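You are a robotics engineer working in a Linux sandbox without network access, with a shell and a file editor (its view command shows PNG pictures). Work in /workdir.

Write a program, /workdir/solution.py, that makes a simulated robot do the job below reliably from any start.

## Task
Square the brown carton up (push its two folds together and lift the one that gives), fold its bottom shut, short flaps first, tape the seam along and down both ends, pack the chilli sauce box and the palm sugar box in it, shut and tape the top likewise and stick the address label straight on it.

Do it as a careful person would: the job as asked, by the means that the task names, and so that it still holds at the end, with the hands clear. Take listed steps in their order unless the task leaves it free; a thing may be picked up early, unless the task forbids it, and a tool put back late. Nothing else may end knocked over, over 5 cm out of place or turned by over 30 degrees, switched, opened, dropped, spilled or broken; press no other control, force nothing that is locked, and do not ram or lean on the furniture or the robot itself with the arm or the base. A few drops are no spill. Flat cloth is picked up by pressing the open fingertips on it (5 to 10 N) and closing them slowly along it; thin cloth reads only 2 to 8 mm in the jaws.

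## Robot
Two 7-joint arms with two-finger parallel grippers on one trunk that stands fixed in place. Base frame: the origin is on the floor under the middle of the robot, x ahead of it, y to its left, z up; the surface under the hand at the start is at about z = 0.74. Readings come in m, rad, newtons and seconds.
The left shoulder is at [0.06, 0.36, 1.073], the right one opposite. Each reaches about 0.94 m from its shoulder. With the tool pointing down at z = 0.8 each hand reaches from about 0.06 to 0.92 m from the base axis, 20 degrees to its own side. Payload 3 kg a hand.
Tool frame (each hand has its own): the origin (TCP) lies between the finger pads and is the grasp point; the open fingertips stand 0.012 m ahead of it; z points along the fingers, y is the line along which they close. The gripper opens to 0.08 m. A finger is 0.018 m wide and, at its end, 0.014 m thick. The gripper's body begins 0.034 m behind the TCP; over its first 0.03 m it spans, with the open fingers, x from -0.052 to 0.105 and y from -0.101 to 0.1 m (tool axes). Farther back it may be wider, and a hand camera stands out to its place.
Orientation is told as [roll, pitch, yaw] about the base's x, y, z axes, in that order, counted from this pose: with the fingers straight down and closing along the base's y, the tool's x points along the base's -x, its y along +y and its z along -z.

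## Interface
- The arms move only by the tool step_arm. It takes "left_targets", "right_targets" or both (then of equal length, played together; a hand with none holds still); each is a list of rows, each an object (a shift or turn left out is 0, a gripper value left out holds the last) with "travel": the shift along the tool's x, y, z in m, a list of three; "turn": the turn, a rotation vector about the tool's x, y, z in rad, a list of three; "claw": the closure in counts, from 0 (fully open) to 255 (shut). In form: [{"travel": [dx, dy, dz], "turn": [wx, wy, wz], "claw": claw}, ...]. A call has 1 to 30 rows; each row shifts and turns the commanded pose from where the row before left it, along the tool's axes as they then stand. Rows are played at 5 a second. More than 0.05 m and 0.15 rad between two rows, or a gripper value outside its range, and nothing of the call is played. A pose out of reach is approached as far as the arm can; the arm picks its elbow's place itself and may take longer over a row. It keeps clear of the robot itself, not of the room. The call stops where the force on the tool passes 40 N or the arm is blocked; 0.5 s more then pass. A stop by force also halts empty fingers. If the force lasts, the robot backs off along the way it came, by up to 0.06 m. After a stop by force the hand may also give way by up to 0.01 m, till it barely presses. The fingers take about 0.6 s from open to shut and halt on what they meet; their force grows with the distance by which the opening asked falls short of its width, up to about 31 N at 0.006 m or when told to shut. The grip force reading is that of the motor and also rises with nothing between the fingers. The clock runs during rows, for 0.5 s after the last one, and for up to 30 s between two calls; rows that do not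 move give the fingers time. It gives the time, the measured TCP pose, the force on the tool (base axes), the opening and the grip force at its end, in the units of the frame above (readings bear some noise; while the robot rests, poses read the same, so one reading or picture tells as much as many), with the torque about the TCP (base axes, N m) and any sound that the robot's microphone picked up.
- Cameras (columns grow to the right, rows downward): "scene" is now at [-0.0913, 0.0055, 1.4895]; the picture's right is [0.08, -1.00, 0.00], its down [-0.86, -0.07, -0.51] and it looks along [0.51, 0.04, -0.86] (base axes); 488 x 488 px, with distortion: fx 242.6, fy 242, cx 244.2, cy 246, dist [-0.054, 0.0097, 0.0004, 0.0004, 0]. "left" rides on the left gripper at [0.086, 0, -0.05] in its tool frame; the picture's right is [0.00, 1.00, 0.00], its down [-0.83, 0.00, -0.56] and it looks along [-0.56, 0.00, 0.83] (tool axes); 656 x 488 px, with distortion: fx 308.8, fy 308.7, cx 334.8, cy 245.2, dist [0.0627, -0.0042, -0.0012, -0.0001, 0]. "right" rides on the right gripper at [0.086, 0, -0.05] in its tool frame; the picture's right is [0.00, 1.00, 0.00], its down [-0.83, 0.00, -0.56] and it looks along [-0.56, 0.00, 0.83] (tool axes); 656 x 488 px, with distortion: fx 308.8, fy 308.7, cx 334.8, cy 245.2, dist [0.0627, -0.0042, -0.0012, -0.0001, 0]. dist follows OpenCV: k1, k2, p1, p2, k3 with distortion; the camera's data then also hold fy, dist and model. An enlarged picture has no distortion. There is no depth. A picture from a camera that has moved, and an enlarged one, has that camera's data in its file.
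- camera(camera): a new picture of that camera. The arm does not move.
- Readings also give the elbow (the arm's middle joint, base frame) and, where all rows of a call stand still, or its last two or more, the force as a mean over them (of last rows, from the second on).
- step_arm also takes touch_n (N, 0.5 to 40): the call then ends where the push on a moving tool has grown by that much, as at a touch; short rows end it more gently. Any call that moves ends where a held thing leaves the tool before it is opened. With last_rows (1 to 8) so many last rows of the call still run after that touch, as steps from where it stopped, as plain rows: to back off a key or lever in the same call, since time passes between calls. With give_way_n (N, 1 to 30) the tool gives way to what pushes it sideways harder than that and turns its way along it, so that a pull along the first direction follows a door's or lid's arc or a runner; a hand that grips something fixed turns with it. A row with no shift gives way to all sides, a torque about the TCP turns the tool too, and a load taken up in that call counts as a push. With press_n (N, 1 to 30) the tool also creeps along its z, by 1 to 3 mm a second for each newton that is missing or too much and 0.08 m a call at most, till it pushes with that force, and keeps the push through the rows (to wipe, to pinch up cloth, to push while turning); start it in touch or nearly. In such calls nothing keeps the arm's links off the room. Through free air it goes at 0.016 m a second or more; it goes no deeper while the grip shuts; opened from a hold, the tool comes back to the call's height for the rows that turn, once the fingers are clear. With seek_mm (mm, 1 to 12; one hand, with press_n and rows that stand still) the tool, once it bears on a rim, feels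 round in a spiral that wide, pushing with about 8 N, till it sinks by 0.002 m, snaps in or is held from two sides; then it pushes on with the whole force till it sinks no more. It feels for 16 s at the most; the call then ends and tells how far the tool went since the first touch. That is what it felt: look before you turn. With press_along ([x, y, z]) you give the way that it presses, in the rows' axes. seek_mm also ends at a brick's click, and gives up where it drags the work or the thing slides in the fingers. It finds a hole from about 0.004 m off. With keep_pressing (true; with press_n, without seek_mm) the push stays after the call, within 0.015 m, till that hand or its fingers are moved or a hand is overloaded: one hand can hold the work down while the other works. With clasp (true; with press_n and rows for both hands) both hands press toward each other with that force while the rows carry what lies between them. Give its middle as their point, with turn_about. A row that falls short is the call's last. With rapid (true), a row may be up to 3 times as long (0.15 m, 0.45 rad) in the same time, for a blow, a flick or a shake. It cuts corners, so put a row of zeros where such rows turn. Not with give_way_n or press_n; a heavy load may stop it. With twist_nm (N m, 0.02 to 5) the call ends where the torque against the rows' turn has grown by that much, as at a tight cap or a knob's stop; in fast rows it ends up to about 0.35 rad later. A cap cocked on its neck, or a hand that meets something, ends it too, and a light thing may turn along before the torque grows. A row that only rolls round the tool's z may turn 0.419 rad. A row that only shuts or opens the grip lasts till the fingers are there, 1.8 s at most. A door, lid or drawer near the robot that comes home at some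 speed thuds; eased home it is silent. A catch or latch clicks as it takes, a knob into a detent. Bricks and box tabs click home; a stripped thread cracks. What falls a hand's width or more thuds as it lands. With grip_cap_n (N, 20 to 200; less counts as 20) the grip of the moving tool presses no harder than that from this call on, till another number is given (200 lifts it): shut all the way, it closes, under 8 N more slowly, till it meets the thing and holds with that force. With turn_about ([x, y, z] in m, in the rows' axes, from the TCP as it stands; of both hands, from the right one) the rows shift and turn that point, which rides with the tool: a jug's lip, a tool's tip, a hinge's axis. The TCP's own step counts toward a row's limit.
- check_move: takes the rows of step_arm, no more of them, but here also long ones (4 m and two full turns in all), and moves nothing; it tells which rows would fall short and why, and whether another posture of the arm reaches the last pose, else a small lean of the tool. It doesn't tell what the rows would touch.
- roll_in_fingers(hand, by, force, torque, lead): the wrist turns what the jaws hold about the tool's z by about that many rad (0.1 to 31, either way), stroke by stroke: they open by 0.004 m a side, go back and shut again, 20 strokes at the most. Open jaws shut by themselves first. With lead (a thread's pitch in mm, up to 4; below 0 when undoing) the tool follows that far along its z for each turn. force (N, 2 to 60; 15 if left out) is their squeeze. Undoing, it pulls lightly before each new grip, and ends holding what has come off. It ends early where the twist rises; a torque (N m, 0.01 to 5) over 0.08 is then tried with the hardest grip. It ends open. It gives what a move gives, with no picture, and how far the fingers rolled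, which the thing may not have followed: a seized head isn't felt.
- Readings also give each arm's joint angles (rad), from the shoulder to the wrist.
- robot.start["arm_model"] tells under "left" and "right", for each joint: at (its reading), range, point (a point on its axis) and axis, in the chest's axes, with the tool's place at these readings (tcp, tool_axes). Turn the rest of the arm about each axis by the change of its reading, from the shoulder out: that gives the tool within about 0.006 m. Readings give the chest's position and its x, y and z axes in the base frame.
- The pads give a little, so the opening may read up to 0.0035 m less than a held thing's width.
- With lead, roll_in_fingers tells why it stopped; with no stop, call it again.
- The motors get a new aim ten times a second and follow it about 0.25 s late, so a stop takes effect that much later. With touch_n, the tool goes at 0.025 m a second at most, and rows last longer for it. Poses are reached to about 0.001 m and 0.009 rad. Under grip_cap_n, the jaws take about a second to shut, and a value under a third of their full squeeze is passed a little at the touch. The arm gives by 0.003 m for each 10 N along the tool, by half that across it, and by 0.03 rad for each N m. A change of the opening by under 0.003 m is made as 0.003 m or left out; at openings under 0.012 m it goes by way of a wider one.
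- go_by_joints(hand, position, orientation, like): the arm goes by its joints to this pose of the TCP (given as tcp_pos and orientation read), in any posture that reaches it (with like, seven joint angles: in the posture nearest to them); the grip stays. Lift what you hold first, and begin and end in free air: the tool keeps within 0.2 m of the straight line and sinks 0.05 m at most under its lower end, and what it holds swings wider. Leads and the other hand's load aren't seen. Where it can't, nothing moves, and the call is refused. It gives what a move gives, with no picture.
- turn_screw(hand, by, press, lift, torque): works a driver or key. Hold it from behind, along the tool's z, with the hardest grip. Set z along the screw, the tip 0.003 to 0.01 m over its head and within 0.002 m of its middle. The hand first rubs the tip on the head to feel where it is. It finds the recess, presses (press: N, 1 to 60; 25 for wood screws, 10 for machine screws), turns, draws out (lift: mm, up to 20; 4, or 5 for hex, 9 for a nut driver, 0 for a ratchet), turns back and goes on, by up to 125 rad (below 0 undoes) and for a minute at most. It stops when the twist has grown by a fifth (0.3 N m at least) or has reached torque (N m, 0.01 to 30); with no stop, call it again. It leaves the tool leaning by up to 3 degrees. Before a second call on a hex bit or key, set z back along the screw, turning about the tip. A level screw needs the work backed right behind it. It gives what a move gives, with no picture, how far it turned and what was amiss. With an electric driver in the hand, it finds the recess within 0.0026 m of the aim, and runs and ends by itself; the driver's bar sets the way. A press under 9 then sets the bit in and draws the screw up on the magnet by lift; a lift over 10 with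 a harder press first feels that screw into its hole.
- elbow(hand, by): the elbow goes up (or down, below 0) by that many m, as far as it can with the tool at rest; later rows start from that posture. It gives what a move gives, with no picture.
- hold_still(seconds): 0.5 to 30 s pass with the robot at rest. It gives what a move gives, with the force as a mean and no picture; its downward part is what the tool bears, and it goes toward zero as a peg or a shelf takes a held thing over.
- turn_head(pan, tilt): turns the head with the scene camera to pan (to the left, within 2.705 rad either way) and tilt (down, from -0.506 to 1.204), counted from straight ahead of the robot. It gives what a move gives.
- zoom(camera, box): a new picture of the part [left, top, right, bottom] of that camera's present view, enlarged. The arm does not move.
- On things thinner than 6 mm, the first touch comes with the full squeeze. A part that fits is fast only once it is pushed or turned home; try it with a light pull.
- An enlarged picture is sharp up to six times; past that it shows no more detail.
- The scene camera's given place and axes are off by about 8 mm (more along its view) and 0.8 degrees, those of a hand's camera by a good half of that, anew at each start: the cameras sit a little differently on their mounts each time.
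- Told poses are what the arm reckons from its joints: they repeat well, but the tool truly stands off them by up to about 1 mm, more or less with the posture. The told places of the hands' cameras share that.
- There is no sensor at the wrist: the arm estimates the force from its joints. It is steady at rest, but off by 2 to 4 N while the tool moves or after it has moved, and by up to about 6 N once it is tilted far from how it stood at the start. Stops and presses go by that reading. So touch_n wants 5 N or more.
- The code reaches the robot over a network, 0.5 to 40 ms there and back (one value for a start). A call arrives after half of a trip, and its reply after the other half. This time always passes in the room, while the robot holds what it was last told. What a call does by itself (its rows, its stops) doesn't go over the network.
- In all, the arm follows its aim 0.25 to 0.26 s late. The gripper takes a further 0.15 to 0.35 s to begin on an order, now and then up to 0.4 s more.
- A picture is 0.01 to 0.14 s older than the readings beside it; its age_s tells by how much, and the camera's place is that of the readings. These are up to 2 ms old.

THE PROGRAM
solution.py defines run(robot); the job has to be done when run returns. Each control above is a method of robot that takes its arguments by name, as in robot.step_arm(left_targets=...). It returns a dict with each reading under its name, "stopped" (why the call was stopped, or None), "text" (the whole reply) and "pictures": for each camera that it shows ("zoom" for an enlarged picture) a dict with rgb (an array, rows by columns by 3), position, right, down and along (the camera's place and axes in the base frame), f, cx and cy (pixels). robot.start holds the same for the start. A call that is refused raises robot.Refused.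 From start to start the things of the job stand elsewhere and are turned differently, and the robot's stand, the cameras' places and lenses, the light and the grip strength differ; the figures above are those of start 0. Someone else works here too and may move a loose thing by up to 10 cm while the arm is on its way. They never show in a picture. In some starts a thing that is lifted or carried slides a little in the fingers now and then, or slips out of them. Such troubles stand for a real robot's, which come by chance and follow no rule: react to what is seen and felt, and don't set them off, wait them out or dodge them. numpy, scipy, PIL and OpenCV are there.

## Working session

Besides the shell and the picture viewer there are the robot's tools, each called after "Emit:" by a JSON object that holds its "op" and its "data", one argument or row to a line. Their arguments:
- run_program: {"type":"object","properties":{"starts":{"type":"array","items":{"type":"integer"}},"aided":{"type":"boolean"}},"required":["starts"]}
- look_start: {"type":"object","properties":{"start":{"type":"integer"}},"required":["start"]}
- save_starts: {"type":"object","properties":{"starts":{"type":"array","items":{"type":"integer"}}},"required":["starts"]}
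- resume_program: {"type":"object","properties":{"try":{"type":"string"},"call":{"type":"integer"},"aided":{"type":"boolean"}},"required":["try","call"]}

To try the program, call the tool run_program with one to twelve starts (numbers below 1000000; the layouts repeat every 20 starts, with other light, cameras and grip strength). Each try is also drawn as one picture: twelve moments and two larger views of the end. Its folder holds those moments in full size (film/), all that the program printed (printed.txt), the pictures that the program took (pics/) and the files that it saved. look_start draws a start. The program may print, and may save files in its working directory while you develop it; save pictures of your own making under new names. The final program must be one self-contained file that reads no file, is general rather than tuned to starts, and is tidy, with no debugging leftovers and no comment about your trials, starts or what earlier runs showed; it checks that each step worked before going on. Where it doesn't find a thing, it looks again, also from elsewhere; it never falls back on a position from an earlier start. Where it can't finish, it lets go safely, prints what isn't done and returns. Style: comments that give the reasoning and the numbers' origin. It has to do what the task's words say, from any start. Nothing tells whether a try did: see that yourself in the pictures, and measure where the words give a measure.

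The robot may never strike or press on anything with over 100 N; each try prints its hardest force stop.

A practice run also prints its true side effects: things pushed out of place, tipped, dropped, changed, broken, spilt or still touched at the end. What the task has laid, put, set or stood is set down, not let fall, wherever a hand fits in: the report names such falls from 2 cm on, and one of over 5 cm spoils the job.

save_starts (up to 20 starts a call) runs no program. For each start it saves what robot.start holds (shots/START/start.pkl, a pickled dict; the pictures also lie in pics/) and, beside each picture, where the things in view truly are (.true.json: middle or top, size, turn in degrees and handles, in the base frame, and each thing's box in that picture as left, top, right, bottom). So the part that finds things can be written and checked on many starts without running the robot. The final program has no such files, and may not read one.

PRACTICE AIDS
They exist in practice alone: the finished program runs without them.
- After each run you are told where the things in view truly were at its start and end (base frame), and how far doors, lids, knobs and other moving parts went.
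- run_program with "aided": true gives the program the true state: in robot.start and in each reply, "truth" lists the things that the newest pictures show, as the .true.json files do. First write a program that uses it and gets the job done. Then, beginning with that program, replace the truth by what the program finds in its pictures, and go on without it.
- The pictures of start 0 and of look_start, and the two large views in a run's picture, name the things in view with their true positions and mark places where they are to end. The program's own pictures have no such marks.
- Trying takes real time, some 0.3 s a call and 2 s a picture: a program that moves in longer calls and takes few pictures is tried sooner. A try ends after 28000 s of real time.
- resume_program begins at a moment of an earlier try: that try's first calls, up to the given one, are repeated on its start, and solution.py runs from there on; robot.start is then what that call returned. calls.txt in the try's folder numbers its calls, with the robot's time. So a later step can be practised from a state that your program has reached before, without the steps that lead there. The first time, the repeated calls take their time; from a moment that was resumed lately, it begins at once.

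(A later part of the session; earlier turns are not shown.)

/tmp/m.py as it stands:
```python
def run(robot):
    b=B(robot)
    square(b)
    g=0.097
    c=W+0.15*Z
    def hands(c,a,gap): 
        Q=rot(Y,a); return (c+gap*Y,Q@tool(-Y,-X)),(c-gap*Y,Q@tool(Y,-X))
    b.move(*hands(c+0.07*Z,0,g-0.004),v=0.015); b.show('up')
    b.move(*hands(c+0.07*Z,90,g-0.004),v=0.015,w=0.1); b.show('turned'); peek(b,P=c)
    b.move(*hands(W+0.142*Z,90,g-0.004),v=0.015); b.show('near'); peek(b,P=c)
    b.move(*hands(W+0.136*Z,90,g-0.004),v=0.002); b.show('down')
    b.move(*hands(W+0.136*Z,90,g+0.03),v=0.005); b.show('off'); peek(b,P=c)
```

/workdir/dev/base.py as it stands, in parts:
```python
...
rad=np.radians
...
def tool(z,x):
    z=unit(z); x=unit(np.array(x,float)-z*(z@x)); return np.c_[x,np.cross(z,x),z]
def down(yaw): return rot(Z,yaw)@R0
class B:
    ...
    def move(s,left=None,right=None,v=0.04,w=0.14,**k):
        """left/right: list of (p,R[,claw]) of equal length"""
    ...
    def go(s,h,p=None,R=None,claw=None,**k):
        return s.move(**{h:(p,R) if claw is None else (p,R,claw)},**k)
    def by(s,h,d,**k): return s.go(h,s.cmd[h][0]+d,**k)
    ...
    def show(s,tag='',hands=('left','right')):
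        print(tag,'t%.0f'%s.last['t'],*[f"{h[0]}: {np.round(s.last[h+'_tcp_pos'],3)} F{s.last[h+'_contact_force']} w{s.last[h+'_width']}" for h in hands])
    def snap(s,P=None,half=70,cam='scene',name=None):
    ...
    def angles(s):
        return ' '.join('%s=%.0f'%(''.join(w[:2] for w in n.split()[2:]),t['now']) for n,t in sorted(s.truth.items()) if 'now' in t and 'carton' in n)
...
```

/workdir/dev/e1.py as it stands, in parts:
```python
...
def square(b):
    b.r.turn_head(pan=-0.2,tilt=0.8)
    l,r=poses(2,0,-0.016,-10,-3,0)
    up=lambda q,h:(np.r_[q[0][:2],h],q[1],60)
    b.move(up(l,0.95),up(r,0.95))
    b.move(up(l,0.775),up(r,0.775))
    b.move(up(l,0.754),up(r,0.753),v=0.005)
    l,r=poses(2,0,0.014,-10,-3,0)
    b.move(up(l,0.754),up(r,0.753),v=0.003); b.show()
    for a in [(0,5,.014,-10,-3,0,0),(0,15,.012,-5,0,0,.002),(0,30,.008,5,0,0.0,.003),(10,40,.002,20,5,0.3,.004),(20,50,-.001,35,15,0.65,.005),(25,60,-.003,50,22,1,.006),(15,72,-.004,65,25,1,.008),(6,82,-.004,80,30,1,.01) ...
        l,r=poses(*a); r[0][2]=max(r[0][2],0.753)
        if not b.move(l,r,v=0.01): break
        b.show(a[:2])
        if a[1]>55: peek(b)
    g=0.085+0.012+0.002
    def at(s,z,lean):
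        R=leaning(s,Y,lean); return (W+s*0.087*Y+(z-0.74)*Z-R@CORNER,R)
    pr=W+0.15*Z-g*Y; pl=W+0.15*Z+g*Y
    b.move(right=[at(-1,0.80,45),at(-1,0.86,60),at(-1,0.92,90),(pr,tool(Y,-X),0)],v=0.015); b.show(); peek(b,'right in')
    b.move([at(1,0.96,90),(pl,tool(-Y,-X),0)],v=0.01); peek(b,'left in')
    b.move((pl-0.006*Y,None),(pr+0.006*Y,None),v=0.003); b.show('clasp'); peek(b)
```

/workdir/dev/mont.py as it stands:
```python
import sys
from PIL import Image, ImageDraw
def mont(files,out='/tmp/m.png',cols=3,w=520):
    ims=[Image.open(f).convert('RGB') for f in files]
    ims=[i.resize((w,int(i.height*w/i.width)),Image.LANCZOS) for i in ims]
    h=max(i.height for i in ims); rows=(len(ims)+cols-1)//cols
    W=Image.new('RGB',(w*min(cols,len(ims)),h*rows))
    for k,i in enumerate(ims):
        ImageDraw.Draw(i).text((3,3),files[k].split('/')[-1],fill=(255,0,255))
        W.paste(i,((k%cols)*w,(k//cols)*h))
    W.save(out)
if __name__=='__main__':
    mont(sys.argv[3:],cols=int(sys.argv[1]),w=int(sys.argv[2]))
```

```bash
cd /workdir; cut -c1-200 runs/018_start1/printed.txt | head -9; cat runs/018_start1/calls.txt | head -22 | tr '\n' ';'; rm -f /tmp/m.png; python dev/mont.py 4 380 $(ls runs/018_start1/pics/*zoom*.png | head -4)
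```

```text
 t9 l: [0.551 0.083 0.754] F[-3.5, 17.3, 6.2] w0.0611 r: [ 0.609 -0.338  0.753] F[3.0, -17.9, 0.0] w0.0611
(0, 5) t10 l: [0.551 0.083 0.773] F[-2.6, 16.3, 0.1] w0.0611 r: [ 0.609 -0.338  0.754] F[2.4, -17.6, -0.9] w0.0611
(0, 15) t12 l: [0.552 0.076 0.814] F[-1.8, 17.5, 2.3] w0.0611 r: [ 0.609 -0.34   0.755] F[2.4, -18.5, 0.0] w0.0611
(0, 30) t13 l: [0.556 0.054 0.872] F[-1.0, 14.2, 6.8] w0.0611 r: [ 0.609 -0.341  0.755] F[2.3, -17.0, -0.1] w0.0611
(10, 40) t15 l: [0.563 0.077 0.903] F[-0.1, 8.7, 5.2] w0.0611 r: [ 0.598 -0.297  0.778] F[0.3, -11.9, 0.7] w0.0611
(20, 50) t17 l: [0.567 0.1   0.927] F[-0.4, 5.8, 3.1] w0.0611 r: [ 0.584 -0.241  0.804] F[0.4, -8.2, 0.9] w0.0611
(25, 60) t18 l: [0.57  0.117 0.945] F[0.7, 2.6, -0.3] w0.0611 r: [ 0.57  -0.186  0.815] F[-1.2, -4.4, -1.2] w0.0611
 babofl=0 batofl=0 bawa=94 frbofl=0 frtofl=0 lebofl=0 letofl=0 lewa=86 ribofl=0 ritofl=0 riwa=86 ('brown', [0.571, 0.037, 0.842]) ('back', [0.571, -0.114, 0.928]) -90.0
(15, 72) t20 l: [0.57  0.075 0.964] F[-2.2, 11.5, 14.6] w0.0611 r: [ 0.571 -0.199  0.788] F[-0.6, -11.7, 2.0] w0.0611
1 1.4 s turn_head;2 4.5 s step_arm;3 6.0 s step_arm;4 7.5 s step_arm;5 9.0 s step_arm;6 10.2 s step_arm;7 11.5 s step_arm;8 13.2 s step_arm;9 14.7 s step_arm;10 16.6 s step_arm;11 18.3 s step_arm;12 18.3 s camera;13 18.3 s zoom;14 20.1 s step_arm;15 20.1 s zoom;16 21.7 s step_arm;17 21.7 s zoom;18 26.9 s step_arm;19 26.9 s zoom;20 30.6 s step_arm;21 30.6 s zoom;22 31.5 s step_arm;
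```

View /tmp/m.png

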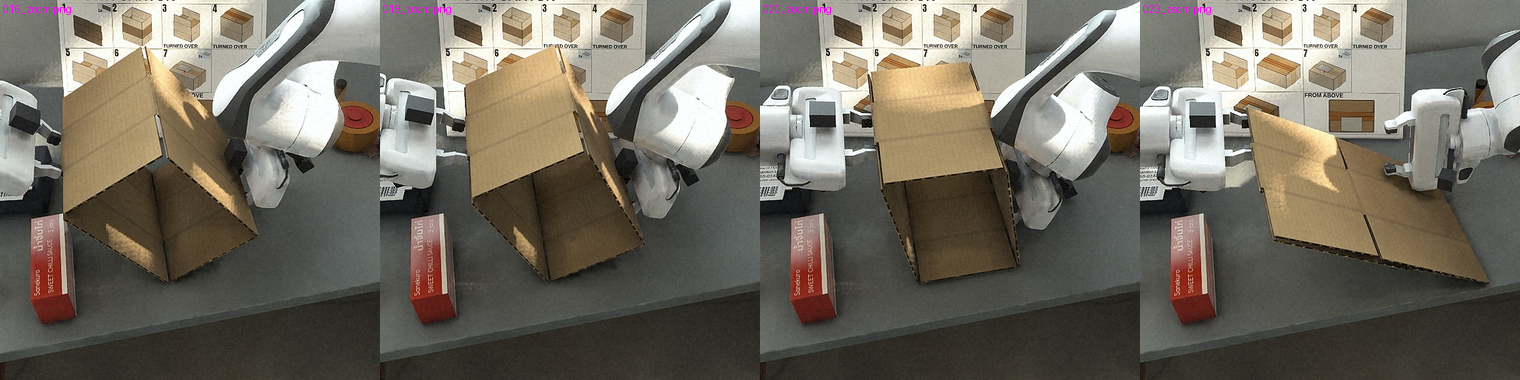

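```bash
cd /workdir; python - <<'E'
s=open('dev/e1.py').read()
s=s.replace("(25,60,-.003,50,22,1,.006),(15,72,-.004,65,25,1,.008),(6,82,-.004,80,30,1,.01)]","(35,60,-.003,50,30,1,.006),(52,70,-.003,60,45,1,.006),(68,77,-.003,65,55,1,.006),(50,70,-.004,65,45,1,.008),(30,68,-.006,65,30,1,.008),(15,75,-.008,70,28,1,.008),(6,84,-.008,80,30,1,.01)]")
open('dev/e1.py','w').write(s)
E
cat dev/base.py dev/e1.py /tmp/m.py > solution.py
```

```text
(no output)
```

Emit:
{"op": "run_program", "data": {
  "starts": [1],
  "aided": true
}}

```text
start 1: the program ran to its end; ended at 48 s after 39 calls; force stops 0; side effects: none; picture: runs/019_start1/film.png
truly, at the start (base frame, m): brown carton middle [0.568, -0.043, 0.742], turned -82.0 degrees; chilli sauce box middle [0.486, 0.154, 0.775], turned 1.0 degrees; brown carton inside top [0.524, -0.049, 0.828], turned -82.0 degrees; palm sugar box middle [0.529, 0.325, 0.765], turned 56.0 degrees; address label middle [0.673, 0.227, 0.815], turned -98.0 degrees; brown carton back bottom flap middle [0.499, -0.224, 0.752], turned to 0.0 degrees (shut 90.0, open 0.0); brown carton back wall middle [0.592, -0.211, 0.752], turned to 178.0 degrees (shut 90.0, open 0.0); brown carton back top flap middle [0.685, -0.198, 0.752], turned to 0.0 degrees (shut 90.0, open 0.0); brown carton front bottom flap middle [0.476, -0.056, 0.742], turned to 0.0 degrees (shut 90.0, open 0.0); brown carton left bottom flap middle [0.474, -0.02, 0.749], turned to 0.0 degrees (shut 90.0, open 0.0); brown carton left wall middle [0.564, -0.008, 0.749], turned to 2.0 degrees (shut 90.0, open 0.0); brown carton front top flap middle [0.661, -0.029, 0.742], turned to 0.0 degrees (shut 90.0, open 0.0); brown carton left top flap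 middle [0.653, 0.005, 0.749], turned to 0.0 degrees (shut 90.0, open 0.0); label feeder middle [0.699, 0.223, 0.777], turned -98.0 degrees; leaflet middle [0.899, -0.094, 0.873], turned -103.0 degrees; red tape gun middle [0.695, -0.485, 0.769], turned 22.0 degrees
truly, at the end (base frame, m): brown carton middle [0.54, -0.014, 0.876], turned 180.0 degrees; chilli sauce box middle [0.485, 0.155, 0.775], turned 2.0 degrees; brown carton inside top [0.54, -0.101, 0.921], turned 180.0 degrees; palm sugar box middle [0.529, 0.325, 0.765], turned 56.0 degrees; address label middle [0.673, 0.227, 0.815], turned -98.0 degrees; brown carton back wall middle [0.543, -0.188, 0.876], turned to 89.1 degrees (shut 90.0, open 0.0); brown carton back top flap middle [0.543, -0.188, 0.783], turned to 0.1 degrees (shut 90.0, open 0.0); brown carton back bottom flap middle [0.543, -0.188, 0.97], turned to 0.0 degrees (shut 90.0, open 0.0); brown carton front bottom flap middle [0.54, -0.014, 0.97], turned to 0.0 degrees (shut 90.0, open 0.0); brown carton front top flap middle [0.54, -0.015, 0.783], turned to 1.0 degrees (shut 90.0, open 0.0); brown carton left wall middle [0.664, -0.101, 0.876], turned to 90.9 degrees (shut 90.0, open 0.0); brown carton left top flap middle [0.664, -0.101, 0.787], turned to 0.0 degrees (shut 90.0, open 0.0); brown carton left bottom flap middle [0.664, -0.101, 0.966], turned to 0.0 degrees (shut 90.0, open 0.0); brown carton right wall middle [0.42, -0.101, 0.876], turned to 90.9 degrees (shut 90.0, open 0.0); brown carton right bottom flap middle [0.42, -0.1, 0.966], turned to 0.1 degrees (shut 90.0, open 0.0); brown carton right top flap middle [0.42, -0.1, 0.787], turned to 0.2 degrees (shut 90.0, open 0.0)
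truly, parts that move: brown carton back bottom flap turns from 90 (shut) to 0 (open) degrees: 0 at the start, 0 to 0 on the way, 0 at the end; brown carton back wall turns from 90 (shut) to 0 (open) degrees: 178 at the start, 45 to 178 on the way, 89.1 at the end; brown carton back top flap turns from 90 (shut) to 0 (open) degrees: 0 at the start, 0 to 0.1 on the way, 0.1 at the end; brown carton front bottom flap turns from 90 (shut) to 0 (open) degrees: 0 at the start, 0 to 0 on the way, 0 at the end; brown carton left bottom flap turns from 90 (shut) to 0 (open) degrees: 0 at the start, 0 to 0 on the way, 0 at the end; brown carton left wall turns from 90 (shut) to 0 (open) degrees: 2 at the start, 2 to 135.1 on the way, 90.9 at the end; brown carton front top flap turns from 90 (shut) to 0 (open) degrees: 0 at the start, 0 to 1 on the way, 1 at the end; brown carton left top flap turns from 90 (shut) to 0 (open) degrees: 0 at the start, 0 to 0 on the way, 0 at the end
lewa=98 ribofl=0 ritofl=0 riwa=98 ('brown', [0.571, 0.027, 0.852]) ('back', [0.57, -0.123, 0.94]) -90.0
(15, 75) t27 l: [0.57  0.061 0.963] F[0.1, 1.5, -1.6] w0.0611 r: [ 0.57  -0.197  0.784] F[0.2, -1.6, -1.8] w0.0611
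 babofl=0 batofl=0 bawa=92 frbofl=0 frtofl=0 lebofl=0 letofl=0 lewa=88 ribofl=0 ritofl=0 riwa=88 ('brown', [0.571, 0.016, 0.859]) ('back', [0.571, -0.154, 0.896]) -90.0
(6, 84) t28 l: [0.571 0.031 0.965] F[1.6, 14.6, -1.8] w0.0611 r: [ 0.571 -0.203  0.759] F[-0.7, 0.4, -0.6] w0.0611
 babofl=0 batofl=0 bawa=97 frbofl=0 frtofl=0 lebofl=0 letofl=0 lewa=83 ribofl=0 ritofl=0 riwa=83 ('brown', [0.572, 0.002, 0.863]) ('back', [0.571, -0.171, 0.863]) -91.0
 t33 l: [0.57  0.024 0.966] F[0.9, 0.8, -1.4] w0.0611 r: [ 0.57  -0.199  0.89 ] F[1.7, -2.1, -0.9] w0.0801
right in babofl=0 batofl=0 bawa=95 frbofl=0 frtofl=0 lebofl=0 letofl=0 lewa=85 ribofl=0 ritofl=0 riwa=85 ('brown', [0.571, -0.002, 0.863]) ('back', [0.571, -0.175, 0.863]) -90.0
left in babofl=0 batofl=0 bawa=90 frbofl=0 frtofl=0 lebofl=0 letofl=0 lewa=90 ribofl=0 ritofl=0 riwa=90 ('brown', [0.571, -0.015, 0.863]) ('back', [0.569, -0.189, 0.864]) 90.0
clasp t38 l: [ 0.57  -0.001  0.893] F[-1.5, 19.2, 14.3] w0.0801 r: [ 0.571 -0.203  0.891] F[-1.0, -22.2, 1.7] w0.0801
 babofl=0 batofl=0 bawa=90 frbofl=0 frtofl=0 lebofl=0 letofl=0 lewa=90 ribofl=0 ritofl=0 riwa=90 ('brown', [0.572, -0.015, 0.864]) ('back', [0.57, -0.189, 0.864]) 122.0
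up t39 l: [ 0.571 -0.     0.958] F[0.4, 19.3, -1.5] w0.0801 r: [ 0.572 -0.202  0.959] F[1.6, -20.0, -1.0] w0.0801
turned t43 l: [0.571 0.    0.958] F[0.8, 17.8, -0.4] w0.0801 r: [ 0.571 -0.201  0.959] F[0.9, -19.4, -2.2] w0.0801
 babofl=0 batofl=0 bawa=89 frbofl=0 frtofl=0 lebofl=0 letofl=0 lewa=91 ribofl=0 ritofl=0 riwa=91 ('brown', [0.541, -0.014, 0.957]) ('back', [0.544, -0.187, 0.959]) 180.0
near t45 l: [ 0.571 -0.     0.881] F[-0.1, 17.6, -0.4] w0.0801 r: [ 0.571 -0.201  0.881] F[1.2, -18.1, -1.5] w0.0801
 babofl=0 batofl=0 bawa=89 frbofl=0 frtofl=0 lebofl=0 letofl=0 lewa=91 ribofl=0 ritofl=0 riwa=91 ('brown', [0.541, -0.014, 0.879]) ('back', [0.544, -0.188, 0.882]) 180.0
down t46 l: [ 0.571 -0.     0.878] F[-0.5, 18.9, 9.0] w0.0801 r: [ 0.571 -0.202  0.876] F[1.6, -19.5, 0.9] w0.0801
off t48 l: [0.569 0.027 0.876] F[0.8, 1.7, -0.9] w0.0801 r: [ 0.57  -0.228  0.876] F[0.8, -2.2, -0.4] w0.0801
 babofl=0 batofl=0 bawa=89 frbofl=0 frtofl=1 lebofl=0 letofl=0 lewa=91 ribofl=0 ritofl=0 riwa=91 ('brown', [0.54, -0.014, 0.876]) ('back', [0.543, -0.188, 0.876]) 180.0
```

```bash
cd /workdir; cat > dev/e2.py <<'E'
def flap_way(hinge,inw,R,angs,r=0.06,side=1):
    """side=1: finger on the outer face; -1: on the inner face"""
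    out=[]
    corners=np.array([[x,y,0.012] for x in(-.009,.009) for y in(-.014,.014)])@R.T
    for a in angs:
        rr=r
        if isinstance(a,tuple): a,rr=a
        d=np.cos(rad(a))*Z+np.sin(rad(a))*inw; n=side*(np.sin(rad(a))*Z-np.cos(rad(a))*inw)
        w=np.exp(-(corners@n-(corners@n).min())/0.001); k=(corners*w[:,None]).sum(0)/w.sum()
        out.append((hinge+rr*d+0.002*n-k,R))
    return out
def pk(b,tag='',P=None):
    b.snap(np.array([0.55,-0.1,0.92]) if P is None else P,60); T=b.truth
    print(tag,b.angles(),T.get('brown carton',{}).get('centre'),T.get('brown carton',{}).get('yaw'))
E
cat > /tmp/m.py <<'E'
def run(robot):
    b=B(robot)
    c=np.array([0.542,-0.101,0.927])
    b.move((c+0.25*Y+0.15*Z,down(-60),255),(c-0.25*Y+0.15*Z,down(0),255)); pk(b)
    b.go('left',None,down(0))
    w=flap_way(c+0.087*Y,-Y,down(0),[8,0,-20,-40,-60,-75],side=-1)
    b.move([(w[0][0]+0.08*Z,down(0)),w[0]]); b.move(w,v=0.01); b.show(); pk(b,'out75')
    b.by('left',0.12*Z,v=0.02); pk(b,'rel')
    b.go('left',c+0.35*Y+0.15*Z)
    R=down(-90)
    for top in (90,125):
        w=flap_way(c-0.122*X-0.004*Z,X,R,[-10,0,20,40,60,(75,.055),(90,.05)]+([(110,.045),(125,.04)] if top>90 else []))
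        b.move(right=[(w[0][0]+0.08*Z,R),w[0]]); b.move(right=w,v=0.01); b.show(); pk(b,top)
        b.by('right',0.15*Z,v=0.02); pk(b,'rel')
    w=flap_way(c+0.122*X-0.004*Z,-X,R,[-10,0,20,40,60,(75,.055),(90,.05),(110,.045),(135,.04)])
    b.move(right=[(w[0][0]+0.08*Z,R),w[0]]); b.move(right=w,v=0.01); b.show(); pk(b,135)
    b.by('right',0.15*Z,v=0.02); pk(b,'rel')
    robot.hold_still(seconds=5); pk(b,'later')
E
cat dev/base.py dev/e2.py /tmp/m.py > solution.py
```

```text
(no output)
```

Emit:
{"op": "resume_program", "data": {
  "try": "019_start1",
  "call": 39,
  "aided": true
}}

```text
start 1: the program ran to its end; ended at 93 s after 27 calls; force stops 3, the hardest at 49 N; side effects: none; picture: runs/020_start1/film.png
truly, at the start (base frame, m): brown carton middle [0.568, -0.043, 0.742], turned -82.0 degrees; chilli sauce box middle [0.486, 0.154, 0.775], turned 1.0 degrees; brown carton inside top [0.524, -0.049, 0.828], turned -82.0 degrees; palm sugar box middle [0.529, 0.325, 0.765], turned 56.0 degrees; address label middle [0.673, 0.227, 0.815], turned -98.0 degrees; brown carton back bottom flap middle [0.499, -0.224, 0.752], turned to 0.0 degrees (shut 90.0, open 0.0); brown carton back wall middle [0.592, -0.211, 0.752], turned to 178.0 degrees (shut 90.0, open 0.0); brown carton back top flap middle [0.685, -0.198, 0.752], turned to 0.0 degrees (shut 90.0, open 0.0); brown carton front bottom flap middle [0.476, -0.056, 0.742], turned to 0.0 degrees (shut 90.0, open 0.0); brown carton left bottom flap middle [0.474, -0.02, 0.749], turned to 0.0 degrees (shut 90.0, open 0.0); brown carton left wall middle [0.564, -0.008, 0.749], turned to 2.0 degrees (shut 90.0, open 0.0); brown carton front top flap middle [0.661, -0.029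, 0.742], turned to 0.0 degrees (shut 90.0, open 0.0); brown carton left top flap middle [0.653, 0.005, 0.749], turned to 0.0 degrees (shut 90.0, open 0.0); label feeder middle [0.699, 0.223, 0.777], turned -98.0 degrees; leaflet middle [0.899, -0.094, 0.873], turned -103.0 degrees; red tape gun middle [0.695, -0.485, 0.769], turned 22.0 degrees
truly, at the end (base frame, m): brown carton middle [0.606, -0.019, 0.876], turned 179.0 degrees; chilli sauce box middle [0.485, 0.155, 0.775], turned 2.0 degrees; brown carton inside top [0.605, -0.106, 0.921], turned 179.0 degrees; palm sugar box middle [0.529, 0.325, 0.765], turned 56.0 degrees; address label middle [0.673, 0.227, 0.815], turned -98.0 degrees; brown carton front bottom flap middle [0.606, -0.02, 0.97], turned to 0.9 degrees (shut 90.0, open 0.0); brown carton left bottom flap middle [0.722, -0.107, 0.966], turned to -0.6 degrees (shut 90.0, open 0.0); brown carton back bottom flap middle [0.593, -0.193, 0.97], turned to -1.3 degrees (shut 90.0, open 0.0); brown carton right bottom flap middle [0.498, -0.106, 0.961], turned to 28.4 degrees (shut 90.0, open 0.0); brown carton left wall middle [0.721, -0.107, 0.876], turned to 86.2 degrees (shut 90.0, open 0.0); brown carton back wall middle [0.593, -0.192, 0.876], turned to 93.8 degrees (shut 90.0, open 0.0); brown carton right wall middle [0.478, -0.104, 0.876], turned to 86.2 degrees (shut 90.0, open 0.0); label feeder middle [0.699, 0.223, 0.777], turned -98.0 degrees; brown carton left top flap middle [0.721, -0.107, 0.787], turned to 0.2 degrees (shut 90.0, open 0.0); brown carton front top flap middle [0.606, -0.02, 0.783], turned to 1.4 degrees (shut 90.0, open 0.0); brown carton back top flap middle [0.593, -0.193, 0.783], turned to -0.2 degrees (shut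 90.0, open 0.0)
truly, parts that move: brown carton back bottom flap turns from 90 (shut) to 0 (open) degrees: 0 at the start, -1.4 to 0 on the way, -1.3 at the end; brown carton back wall turns from 90 (shut) to 0 (open) degrees: 178 at the start, 45 to 178 on the way, 93.8 at the end; brown carton back top flap turns from 90 (shut) to 0 (open) degrees: 0 at the start, -1.3 to 0.7 on the way, -0.2 at the end; brown carton front bottom flap turns from 90 (shut) to 0 (open) degrees: 0 at the start, -1.3 to 12.7 on the way, 0.9 at the end; brown carton left bottom flap turns from 90 (shut) to 0 (open) degrees: 0 at the start, -0.6 to 0 on the way, -0.6 at the end; brown carton left wall turns from 90 (shut) to 0 (open) degrees: 2 at the start, 2 to 135.1 on the way, 86.2 at the end; brown carton front top flap turns from 90 (shut) to 0 (open) degrees: 0 at the start, 0 to 10.8 on the way, 1.4 at the end; brown carton left top flap turns from 90 (shut) to 0 (open) degrees: 0 at the start, 0 to 0.2 on the way, 0.2 at the end
2 ribofl=0 ritofl=-0 riwa=82 [0.541, -0.013, 0.876] -177.0
OFF right [-0.0061  0.0015  0.0351] 0.038 ['stops so far: 1, the hardest at 49 N\nstopped in row 15 (right hand): the force on the tool passed its limit at 49 N (the readings are from after the stop); the commanded pose is now the measured one']
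STOP stopped in row 15 (right hand): the force on the tool passed its limit at 49 N (the readings are from after the stop); the commanded pose is now the measured one
 t70 l: [0.544 0.249 1.077] F[0.9, -0.5, -0.9] w0.0 r: [ 0.464 -0.1    0.972] F[-0.8, 1.1, 2.5] w0.0075
90 babofl=-1 batofl=-0 bawa=99 frbofl=-1 frtofl=1 lebofl=-0 letofl=0 lewa=81 ribofl=12 ritofl=-0 riwa=81 [0.607, -0.01, 0.876] -175.0
rel babofl=-1 batofl=0 bawa=99 frbofl=-1 frtofl=1 lebofl=-0 lewa=81 ribofl=9 ritofl=-0 riwa=81 [0.607, -0.01, 0.876] -175.0
OFF right [0.0079 0.0014 0.0369] 0.057 ['stops so far: 2, the hardest at 49 N\nstopped in row 18 (right hand): the force on the tool passed its limit at 48 N (the readings are from after the stop); the commanded pose is now the measured one']
STOP stopped in row 18 (right hand): the force on the tool passed its limit at 48 N (the readings are from after the stop); the commanded pose is now the measured one
 t78 l: [0.543 0.249 1.077] F[0.3, -0.7, -0.7] w0.0 r: [ 0.476 -0.1    0.951] F[-0.1, -0.1, 5.9] w0.0
125 babofl=-1 batofl=-1 bawa=94 frbofl=1 frtofl=2 lebofl=-0 letofl=0 lewa=86 ribofl=45 ritofl=-0 riwa=86 [0.606, -0.018, 0.876] 179.0
rel babofl=-1 batofl=-1 bawa=94 frbofl=1 frtofl=2 lebofl=-0 lewa=86 ribofl=28 ritofl=-0 riwa=86 [0.606, -0.018, 0.876] 179.0
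OFF right [0.0098 0.0007 0.0568] 0.099 ['stops so far: 3, the hardest at 49 N\nstopped in row 16 (right hand): the force on the tool passed its limit at 47 N (the readings are from after the stop); the commanded pose is now the measured one']
STOP stopped in row 16 (right hand): the force on the tool passed its limit at 47 N (the readings are from after the stop); the commanded pose is now the measured one
 t86 l: [0.544 0.249 1.077] F[0.9, -0.2, -0.4] w0.0 r: [ 0.63  -0.1    0.965] F[-0.7, 1.0, 0.7] w0.0
135 babofl=-1 batofl=-0 bawa=94 frbofl=1 frtofl=1 lebofl=-1 letofl=0 lewa=86 ribofl=28 ritofl=-0 riwa=86 [0.606, -0.019, 0.876] 179.0
rel babofl=-1 batofl=-0 bawa=94 frbofl=1 frtofl=1 lebofl=-1 letofl=0 lewa=86 ribofl=28 riwa=86 [0.606, -0.019, 0.876] 179.0
later babofl=-1 batofl=-0 bawa=94 frbofl=1 frtofl=1 lebofl=-1 letofl=0 lewa=86 ribofl=28 riwa=86 [0.606, -0.019, 0.876] 179.0
```

```bash
cd /workdir; cut -c1-200 runs/020_start1/printed.txt | head -5; rm -f /tmp/m.png; python dev/mont.py 4 380 $(ls runs/020_start1/pics/*zoom*.png | tail -10 | head -8)
```

```text
 babofl=0 batofl=0 bawa=89 frbofl=0 frtofl=1 lebofl=0 lewa=91 ribofl=0 riwa=91 [0.54, -0.014, 0.876] 180.0
 t60 l: [0.543 0.03  0.965] F[-1.0, 4.1, 20.9] w0.0 r: [ 0.543 -0.351  1.078] F[-0.6, 0.2, -0.6] w0.0
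out75 babofl=0 batofl=0 bawa=97 frbofl=13 frtofl=11 lebofl=0 letofl=0 lewa=83 ribofl=0 ritofl=-0 riwa=83 [0.541, 0.039, 0.866] 180.0
rel babofl=-0 batofl=1 bawa=98 frbofl=-1 frtofl=1 lebofl=0 letofl=0 lewa=82 ribofl=0 ritofl=-0 riwa=82 [0.541, -0.013, 0.876] -177.0
OFF right [-0.0061  0.0015  0.0351] 0.038 ['stops so far: 1, the hardest at 49 N\nstopped in row 15 (right hand): the force on the tool passed its limit at 49 N (the readings are from after the stop);
```

View /tmp/m.png

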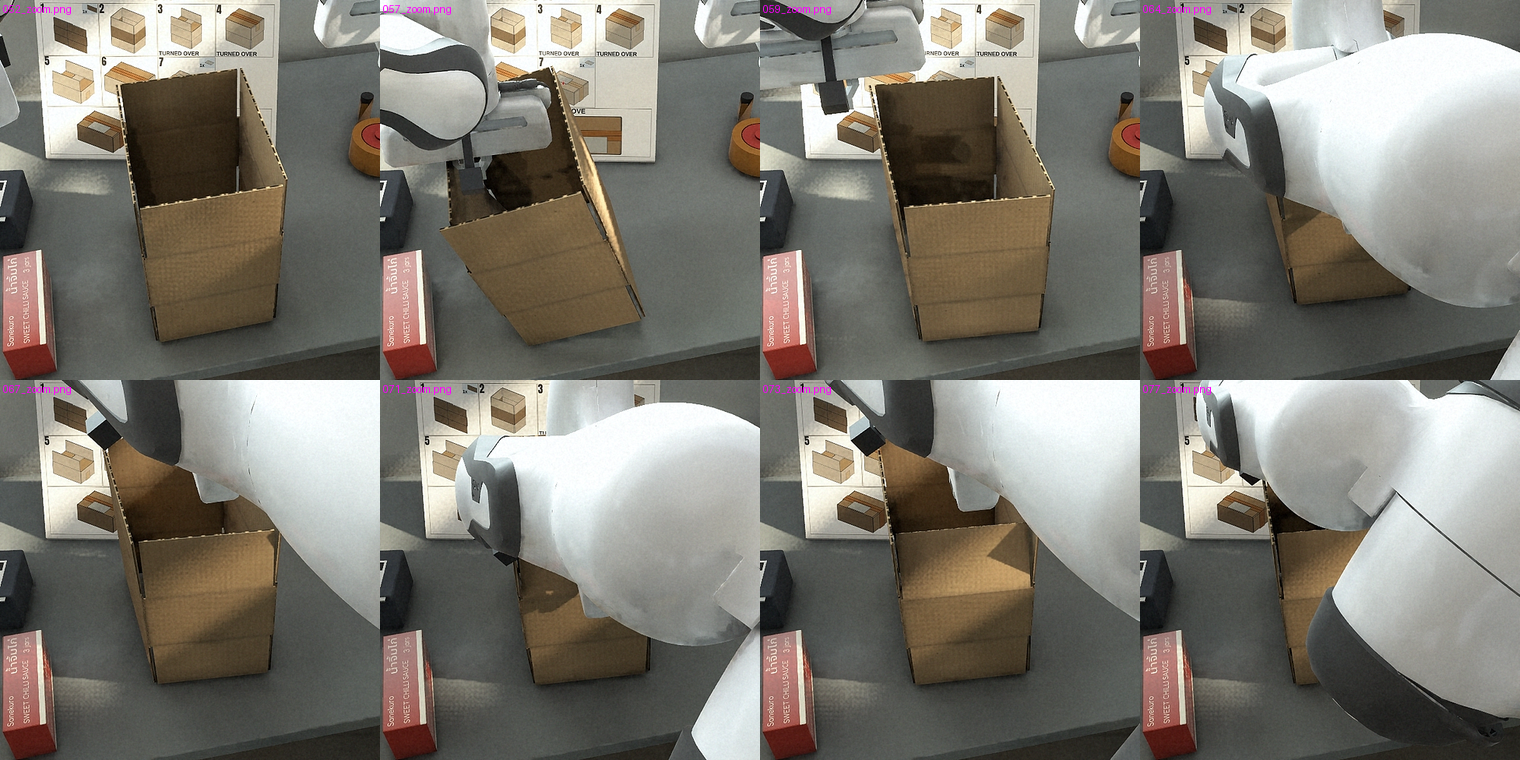

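```bash
cd /workdir; cat >> dev/e2.py <<'E'
def leaning(s,y,g): return tool(-(np.cos(rad(g))*Z+np.sin(rad(g))*s*y),s*np.cos(rad(g))*y-np.sin(rad(g))*Z)
def edge_way(hinge,inw,R,angs,L=0.086,press=0.002):
    return [(hinge+L*(np.cos(rad(a))*Z+np.sin(rad(a))*inw)+(0.012-press+0.002*np.sin(rad(a)))*Z,R) for a in angs]
E
cat > /tmp/m.py <<'E'
def run(robot):
    b=B(robot)
    robot.turn_head(pan=-0.1,tilt=0.8)
    c=np.array([0.542,-0.101,0.927])
    b.move((c+0.25*Y+0.15*Z,down(0),255),(c-0.25*Y+0.15*Z,down(0),255))
    Rl,Rr=leaning(1,Y,15),leaning(-1,Y,15)
    wl=flap_way(c+0.087*Y,-Y,Rl,[10,0,-20,-40,-60,-70],side=-1)
    wr=flap_way(c-0.087*Y,Y,Rr,[10,0,-20,-40,-60,-70],side=-1)
    b.move((None,Rl),(None,Rr))
    b.move([(wl[0][0]+0.06*Z,Rl),wl[0]],[(wr[0][0]+0.06*Z,Rr),wr[0]]); b.move(wl,wr,v=0.01); b.show(); pk(b,'out70')
    b.move((wl[-1][0]+0.1*Z,None),(wr[-1][0]+0.1*Z,None),v=0.02); pk(b,'rel')
    R=down(0)
    b.move((c+0.35*Y+0.15*Z,R),(c-0.25*Y+0.15*Z,R,0))
    for s in (-1,1):
        hinge=c+s*0.122*X-0.004*Z
        w=edge_way(hinge,-s*X,R,[0,10,20,30,45,60,75,90])
        b.move(right=[(w[0][0]+0.06*Z,R),(w[0][0]+0.01*Z,R)]); b.move(right=w[0],v=0.003); b.show('edge',['right'])
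        b.move(right=w[1:4],v=0.008); b.show('30',['right']); pk(b,30)
        b.move(right=w[4:],v=0.008); b.show('90',['right']); pk(b,90)
        b.by('right',0.13*Z,v=0.02); pk(b,'rel')
        for top in ((120,) if s<0 else (140,)):
            w=flap_way(hinge,-s*X,R,[45,60,75,90,105,top],r=0.05)
            b.move(right=[(w[0][0]+0.05*Z,R),w[0]]); b.move(right=w,v=0.01); b.show(top,['right']); pk(b,top)
            b.by('right',0.15*Z,v=0.02); pk(b,'rel')
    b.by('right',-0.25*Y)
    robot.hold_still(seconds=5); pk(b,'later')
E
cat dev/base.py dev/e2.py /tmp/m.py > solution.py
```

```text
(no output)
```

Emit:
{"op": "resume_program", "data": {
  "try": "019_start1",
  "call": 39,
  "aided": true
}}

```text
start 1: the program ran to its end; ended at 106 s after 39 calls; force stops 1, the hardest at 47 N; side effects: none; picture: runs/021_start1/film.png
truly, at the start (base frame, m): brown carton middle [0.568, -0.043, 0.742], turned -82.0 degrees; chilli sauce box middle [0.486, 0.154, 0.775], turned 1.0 degrees; brown carton inside top [0.524, -0.049, 0.828], turned -82.0 degrees; palm sugar box middle [0.529, 0.325, 0.765], turned 56.0 degrees; address label middle [0.673, 0.227, 0.815], turned -98.0 degrees; brown carton back bottom flap middle [0.499, -0.224, 0.752], turned to 0.0 degrees (shut 90.0, open 0.0); brown carton back wall middle [0.592, -0.211, 0.752], turned to 178.0 degrees (shut 90.0, open 0.0); brown carton back top flap middle [0.685, -0.198, 0.752], turned to 0.0 degrees (shut 90.0, open 0.0); brown carton front bottom flap middle [0.476, -0.056, 0.742], turned to 0.0 degrees (shut 90.0, open 0.0); brown carton left bottom flap middle [0.474, -0.02, 0.749], turned to 0.0 degrees (shut 90.0, open 0.0); brown carton left wall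 middle [0.564, -0.008, 0.749], turned to 2.0 degrees (shut 90.0, open 0.0); brown carton front top flap middle [0.661, -0.029, 0.742], turned to 0.0 degrees (shut 90.0, open 0.0); brown carton left top flap middle [0.653, 0.005, 0.749], turned to 0.0 degrees (shut 90.0, open 0.0); label feeder middle [0.699, 0.223, 0.777], turned -98.0 degrees; leaflet middle [0.899, -0.094, 0.873], turned -103.0 degrees; red tape gun middle [0.695, -0.485, 0.769], turned 22.0 degrees
truly, at the end (base frame, m): brown carton middle [0.563, -0.013, 0.876], turned -176.0 degrees; chilli sauce box middle [0.485, 0.155, 0.775], turned 2.0 degrees; brown carton inside top [0.569, -0.1, 0.921], turned -176.0 degrees; palm sugar box middle [0.529, 0.325, 0.765], turned 56.0 degrees; address label middle [0.673, 0.227, 0.815], turned -98.0 degrees; brown carton back bottom flap middle [0.561, -0.21, 0.964], turned to -31.6 degrees (shut 90.0, open 0.0); brown carton back wall middle [0.56, -0.187, 0.876], turned to 95.1 degrees (shut 90.0, open 0.0); brown carton front bottom flap middle [0.561, 0.009, 0.964], turned to -31.5 degrees (shut 90.0, open 0.0); brown carton left bottom flap middle [0.66, -0.092, 0.96], turned to 31.3 degrees (shut 90.0, open 0.0); brown carton right bottom flap middle [0.48, -0.109, 0.94], turned to 67.5 degrees (shut 90.0, open 0.0); brown carton left wall middle [0.683, -0.092, 0.876], turned to 84.9 degrees (shut 90.0, open 0.0); brown carton back top flap middle [0.56, -0.187, 0.783], turned to 0.4 degrees (shut 90.0, open 0.0); label feeder middle [0.699, 0.223, 0.777], turned -98.0 degrees; red tape gun middle [0.695, -0.485, 0.769], turned 22.0 degrees; brown carton right wall middle [0.44, -0.108, 0.876], turned to 84.9 degrees (shut 90.0, open 0.0);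 brown carton left top flap middle [0.683, -0.092, 0.787], turned to 0.0 degrees (shut 90.0, open 0.0)
truly, parts that move: brown carton back bottom flap turns from 90 (shut) to 0 (open) degrees: 0 at the start, -67.8 to 0 on the way, -31.6 at the end; brown carton back wall turns from 90 (shut) to 0 (open) degrees: 178 at the start, 89.1 to 178 on the way, 95.1 at the end; brown carton back top flap turns from 90 (shut) to 0 (open) degrees: 0 at the start, 0 to 0.9 on the way, 0.4 at the end; brown carton front bottom flap turns from 90 (shut) to 0 (open) degrees: 0 at the start, -67.6 to 0 on the way, -31.5 at the end; brown carton left bottom flap turns from 90 (shut) to 0 (open) degrees: 0 at the start, 0 to 62.5 on the way, 31.3 at the end; brown carton left wall turns from 90 (shut) to 0 (open) degrees: 2 at the start, 2 to 90.9 on the way, 84.9 at the end; brown carton front top flap turns from 90 (shut) to 0 (open) degrees: 0 at the start, 0 to 2.1 on the way, 1.5 at the end; brown carton left top flap turns from 90 (shut) to 0 (open) degrees: 0 at the start, 0 to 0 on the way, 0 at the end
, 0.876] -180.0
rel babofl=-32 batofl=0 bawa=90 frbofl=-32 frtofl=1 lebofl=0 letofl=0 lewa=90 ribofl=0 ritofl=0 riwa=90 [0.543, -0.014, 0.876] -180.0
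edge t69 r: [ 0.42  -0.101  1.022] F[-0.9, 0.2, 3.3] w0.0796
30 t70 r: [ 0.463 -0.101  1.011] F[-2.3, -0.9, 4.2] w0.0796
30 babofl=-32 batofl=0 bawa=90 frbofl=-32 frtofl=1 lebofl=0 letofl=0 lewa=90 ribofl=29 ritofl=0 riwa=90 [0.543, -0.014, 0.876] -180.0
90 t74 r: [ 0.506 -0.102  0.935] F[-2.1, 0.6, 4.4] w0.0796
90 babofl=-32 batofl=1 bawa=92 frbofl=-32 frtofl=0 lebofl=0 letofl=0 lewa=88 ribofl=91 ritofl=0 riwa=88 [0.542, -0.01, 0.876] -178.0
rel babofl=-32 batofl=1 bawa=94 frbofl=-32 frtofl=0 lebofl=0 letofl=0 lewa=86 ribofl=45 ritofl=0 riwa=86 [0.551, -0.009, 0.876] -178.0
120 t79 r: [ 0.475 -0.101  0.916] F[0.8, 1.1, 8.1] w0.0796
120 babofl=-32 batofl=1 bawa=92 frbofl=-32 frtofl=1 lebofl=0 letofl=0 lewa=88 ribofl=134 ritofl=0 riwa=88 [0.567, -0.012, 0.876] -180.0
rel babofl=-32 batofl=1 bawa=92 frbofl=-32 frtofl=1 lebofl=0 lewa=88 ribofl=68 ritofl=0 riwa=88 [0.559, -0.01, 0.876] -179.0
edge t85 r: [ 0.665 -0.101  1.02 ] F[-0.9, -0.5, 1.3] w0.0796
30 t87 r: [ 0.622 -0.101  1.01 ] F[-0.9, -0.7, 1.2] w0.0796
30 babofl=-32 batofl=1 bawa=92 frbofl=-32 frtofl=1 lebofl=0 letofl=0 lewa=88 ribofl=68 ritofl=0 riwa=88 [0.559, -0.01, 0.876] -179.0
90 t90 r: [ 0.578 -0.101  0.936] F[-1.6, -0.1, 0.3] w0.0796
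90 babofl=-32 batofl=1 bawa=92 frbofl=-32 frtofl=1 lebofl=0 letofl=0 lewa=88 ribofl=68 ritofl=0 riwa=88 [0.559, -0.01, 0.876] -179.0
rel babofl=-32 batofl=1 bawa=92 frbofl=-32 frtofl=1 lebofl=0 letofl=0 lewa=88 ribofl=68 ritofl=0 riwa=88 [0.559, -0.01, 0.876] -179.0
OFF right [-0.0051  0.004   0.0293] 0.026 ['stops so far: 1, the hardest at 47 N\nstopped in row 13 (right hand): the force on the tool passed its limit at 47 N (the readings are from after the stop); the commanded pose is now the measured one']
STOP stopped in row 13 (right hand): the force on the tool passed its limit at 47 N (the readings are from after the stop); the commanded pose is now the measured one
140 t96 r: [ 0.616 -0.097  0.927] F[-1.7, -0.2, 5.9] w0.0796
140 babofl=-35 batofl=-0 bawa=93 frbofl=-36 frtofl=2 lebofl=62 letofl=0 lewa=87 ribofl=75 ritofl=0 riwa=87 [0.592, -0.01, 0.898] -178.0
rel babofl=-32 batofl=0 bawa=95 frbofl=-32 frtofl=2 lebofl=31 letofl=0 lewa=85 ribofl=68 ritofl=0 riwa=85 [0.563, -0.013, 0.876] -176.0
later babofl=-32 batofl=0 bawa=95 frbofl=-32 lebofl=31 letofl=0 lewa=85 ribofl=68 riwa=85 [0.563, -0.013, 0.876] -176.0
```

```bash
cd /workdir; cat > /tmp/m.py <<'E'
def run(robot):
    b=B(robot)
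    robot.turn_head(pan=-0.1,tilt=0.8)
    c=np.array([0.542,-0.101,0.927])
    b.move((c+0.25*Y+0.15*Z,down(0),255),(c-0.25*Y+0.15*Z,down(0),255))
    R=down(0)
    b.move((c+0.35*Y+0.15*Z,R),(c-0.25*Y+0.15*Z,R,0))
    Rl,Rr=leaning(1,Y,15),leaning(-1,Y,15)
    wl=flap_way(c+0.087*Y,-Y,Rl,[10,0,-20,-40,-50],side=-1)
    wr=flap_way(c-0.087*Y,Y,Rr,[10,0,-20,-40,-50],side=-1)
    b.move((None,Rl),(None,Rr))
    b.move([(wl[0][0]+0.06*Z,Rl),wl[0]],[(wr[0][0]+0.06*Z,Rr),wr[0]]); b.move(wl,wr,v=0.01)
    b.move((wl[-1][0]+0.1*Z,None),(wr[-1][0]+0.1*Z,None),v=0.02)
    b.move((c+0.35*Y+0.15*Z,R),(c-0.25*Y+0.15*Z,R,0))
    for s in (-1,1):
        hinge=c+s*0.122*X-0.004*Z
        w=edge_way(hinge,-s*X,R,[0,10,20,30,45,60,75,90,75,60,45])
        b.move(right=[(w[0][0]+0.06*Z,R),(w[0][0]+0.01*Z,R)]); b.move(right=w[0],v=0.003)
        b.move(right=w[1:],v=0.008)
        b.by('right',0.08*Z,v=0.02); pk(b,'rel')
    Rl,Rr=leaning(1,Y,45),leaning(-1,Y,45)
    A=[-35,-15,0,15,30,45,60,75,90]
    wl=flap_way(c+0.087*Y,-Y,Rl,A); wr=flap_way(c-0.087*Y,Y,Rr,A)
    b.move((c+0.25*Y+0.15*Z,Rl,0),(c-0.25*Y+0.15*Z,Rr,0))
    b.move((wl[0][0]+0.04*Y,Rl),(wr[0][0]-0.04*Y,Rr))
    for a,l,r in zip(A,wl,wr):
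        if not b.move(l,r,v=0.006): break
        if a>=15: b.show(a); pk(b)
    b.move((wl[-1][0]+0.1*Z+0.1*Y,None),(wr[-1][0]+0.1*Z-0.1*Y,None),v=0.02); pk(b,'rel')
E
cat dev/base.py dev/e2.py /tmp/m.py > solution.py; sed -i 's/for x in(-.009,.009) for y in(-.014,.014)/for x in(-.009,.009) for y in(-.014,.014)/' dev/e2.py
```

```text
(no output)
```

Emit:
{"op": "resume_program", "data": {
  "try": "019_start1",
  "call": 39,
  "aided": true
}}

```text
start 1: the program ran to its end; ended at 99 s after 27 calls; force stops 1, the hardest at 40 N; side effects: none; picture: runs/022_start1/film.png
truly, at the start (base frame, m): brown carton middle [0.568, -0.043, 0.742], turned -82.0 degrees; chilli sauce box middle [0.486, 0.154, 0.775], turned 1.0 degrees; brown carton inside top [0.524, -0.049, 0.828], turned -82.0 degrees; palm sugar box middle [0.529, 0.325, 0.765], turned 56.0 degrees; address label middle [0.673, 0.227, 0.815], turned -98.0 degrees; brown carton back bottom flap middle [0.499, -0.224, 0.752], turned to 0.0 degrees (shut 90.0, open 0.0); brown carton back wall middle [0.592, -0.211, 0.752], turned to 178.0 degrees (shut 90.0, open 0.0); brown carton back top flap middle [0.685, -0.198, 0.752], turned to 0.0 degrees (shut 90.0, open 0.0); brown carton front bottom flap middle [0.476, -0.056, 0.742], turned to 0.0 degrees (shut 90.0, open 0.0); brown carton left bottom flap middle [0.474, -0.02, 0.749], turned to 0.0 degrees (shut 90.0, open 0.0); brown carton left wall middle [0.564, -0.008, 0.749], turned to 2.0 degrees (shut 90.0, open 0.0); brown carton front top flap middle [0.661, -0.029, 0.742], turned to 0.0 degrees (shut 90.0, open 0.0); brown carton left top flap middle [0.653, 0.005, 0.749], turned to 0.0 degrees (shut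 90.0, open 0.0); label feeder middle [0.699, 0.223, 0.777], turned -98.0 degrees; leaflet middle [0.899, -0.094, 0.873], turned -103.0 degrees; red tape gun middle [0.695, -0.485, 0.769], turned 22.0 degrees
truly, at the end (base frame, m): brown carton middle [0.578, -0.018, 0.876], turned 178.0 degrees; chilli sauce box middle [0.485, 0.155, 0.775], turned 2.0 degrees; palm sugar box middle [0.529, 0.325, 0.765], turned 56.0 degrees; address label middle [0.673, 0.227, 0.815], turned -98.0 degrees; brown carton back bottom flap middle [0.555, -0.198, 0.97], turned to -10.4 degrees (shut 90.0, open 0.0); brown carton front bottom flap middle [0.578, -0.01, 0.97], turned to -10.2 degrees (shut 90.0, open 0.0); brown carton right bottom flap middle [0.473, -0.102, 0.956], turned to 41.3 degrees (shut 90.0, open 0.0); brown carton back wall middle [0.555, -0.19, 0.876], turned to 95.4 degrees (shut 90.0, open 0.0); brown carton left bottom flap middle [0.66, -0.105, 0.956], turned to 41.0 degrees (shut 90.0, open 0.0); brown carton right wall middle [0.445, -0.099, 0.876], turned to 84.6 degrees (shut 90.0, open 0.0); brown carton left wall middle [0.688, -0.109, 0.876], turned to 84.6 degrees (shut 90.0, open 0.0); brown carton back top flap middle [0.555, -0.189, 0.783], turned to 1.0 degrees (shut 90.0, open 0.0); brown carton front top flap middle [0.578, -0.018, 0.783], turned to 0.9 degrees (shut 90.0, open 0.0); brown carton right top flap middle [0.445, -0.099, 0.787], turned to 0.2 degrees (shut 90.0, open 0.0); brown carton left top flap middle [0.688, -0.109, 0.787], turned to 0.0 degrees (shut 90.0, open 0.0); label feeder middle [0.699, 0.223, 0.777], turned -98.0 degrees
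truly, parts that move: brown carton back bottom flap turns from 90 (shut) to 0 (open) degrees: 0 at the start, -47.8 to 0 on the way, -10.4 at the end; brown carton back wall turns from 90 (shut) to 0 (open) degrees: 178 at the start, 89.1 to 178 on the way, 95.4 at the end; brown carton back top flap turns from 90 (shut) to 0 (open) degrees: 0 at the start, -0.2 to 1.1 on the way, 1 at the end; brown carton front bottom flap turns from 90 (shut) to 0 (open) degrees: 0 at the start, -47 to 0 on the way, -10.2 at the end; brown carton left bottom flap turns from 90 (shut) to 0 (open) degrees: 0 at the start, 0 to 46.7 on the way, 41 at the end; brown carton left wall turns from 90 (shut) to 0 (open) degrees: 2 at the start, 2 to 90.9 on the way, 84.6 at the end; brown carton front top flap turns from 90 (shut) to 0 (open) degrees: 0 at the start, 0 to 1.6 on the way, 0.9 at the end; brown carton left top flap turns from 90 (shut) to 0 (open) degrees: 0 at the start, 0 to 0 on the way, 0 at the end
rel babofl=-21 batofl=1 bawa=94 frbofl=-20 frtofl=1 lebofl=0 letofl=0 lewa=86 ribofl=43 ritofl=0 riwa=86 [0.542, -0.008, 0.876] -178.0
rel babofl=-21 batofl=1 bawa=94 frbofl=-20 frtofl=1 lebofl=43 letofl=0 lewa=86 ribofl=43 ritofl=0 riwa=86 [0.547, -0.009, 0.876] -179.0
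OFF left [-0.0007  0.0147 -0.001 ] 0.047 ['stops so far: 1, the hardest at 40 N\nstopped in row 3 (right hand): the force on the tool passed its limit at 40 N (the readings are from after the stop); the commanded pose is now the measured one']
OFF right [ 0.0094 -0.0186  0.0035] 0.046 ['stops so far: 1, the hardest at 40 N\nstopped in row 3 (right hand): the force on the tool passed its limit at 40 N (the readings are from after the stop); the commanded pose is now the measured one']
STOP stopped in row 3 (right hand): the force on the tool passed its limit at 40 N (the readings are from after the stop); the commanded pose is now the measured one
rel babofl=-10 batofl=1 bawa=95 frbofl=-10 frtofl=1 lebofl=41 letofl=0 lewa=85 ribofl=41 ritofl=0 riwa=85 [0.578, -0.018, 0.876] 178.0
```

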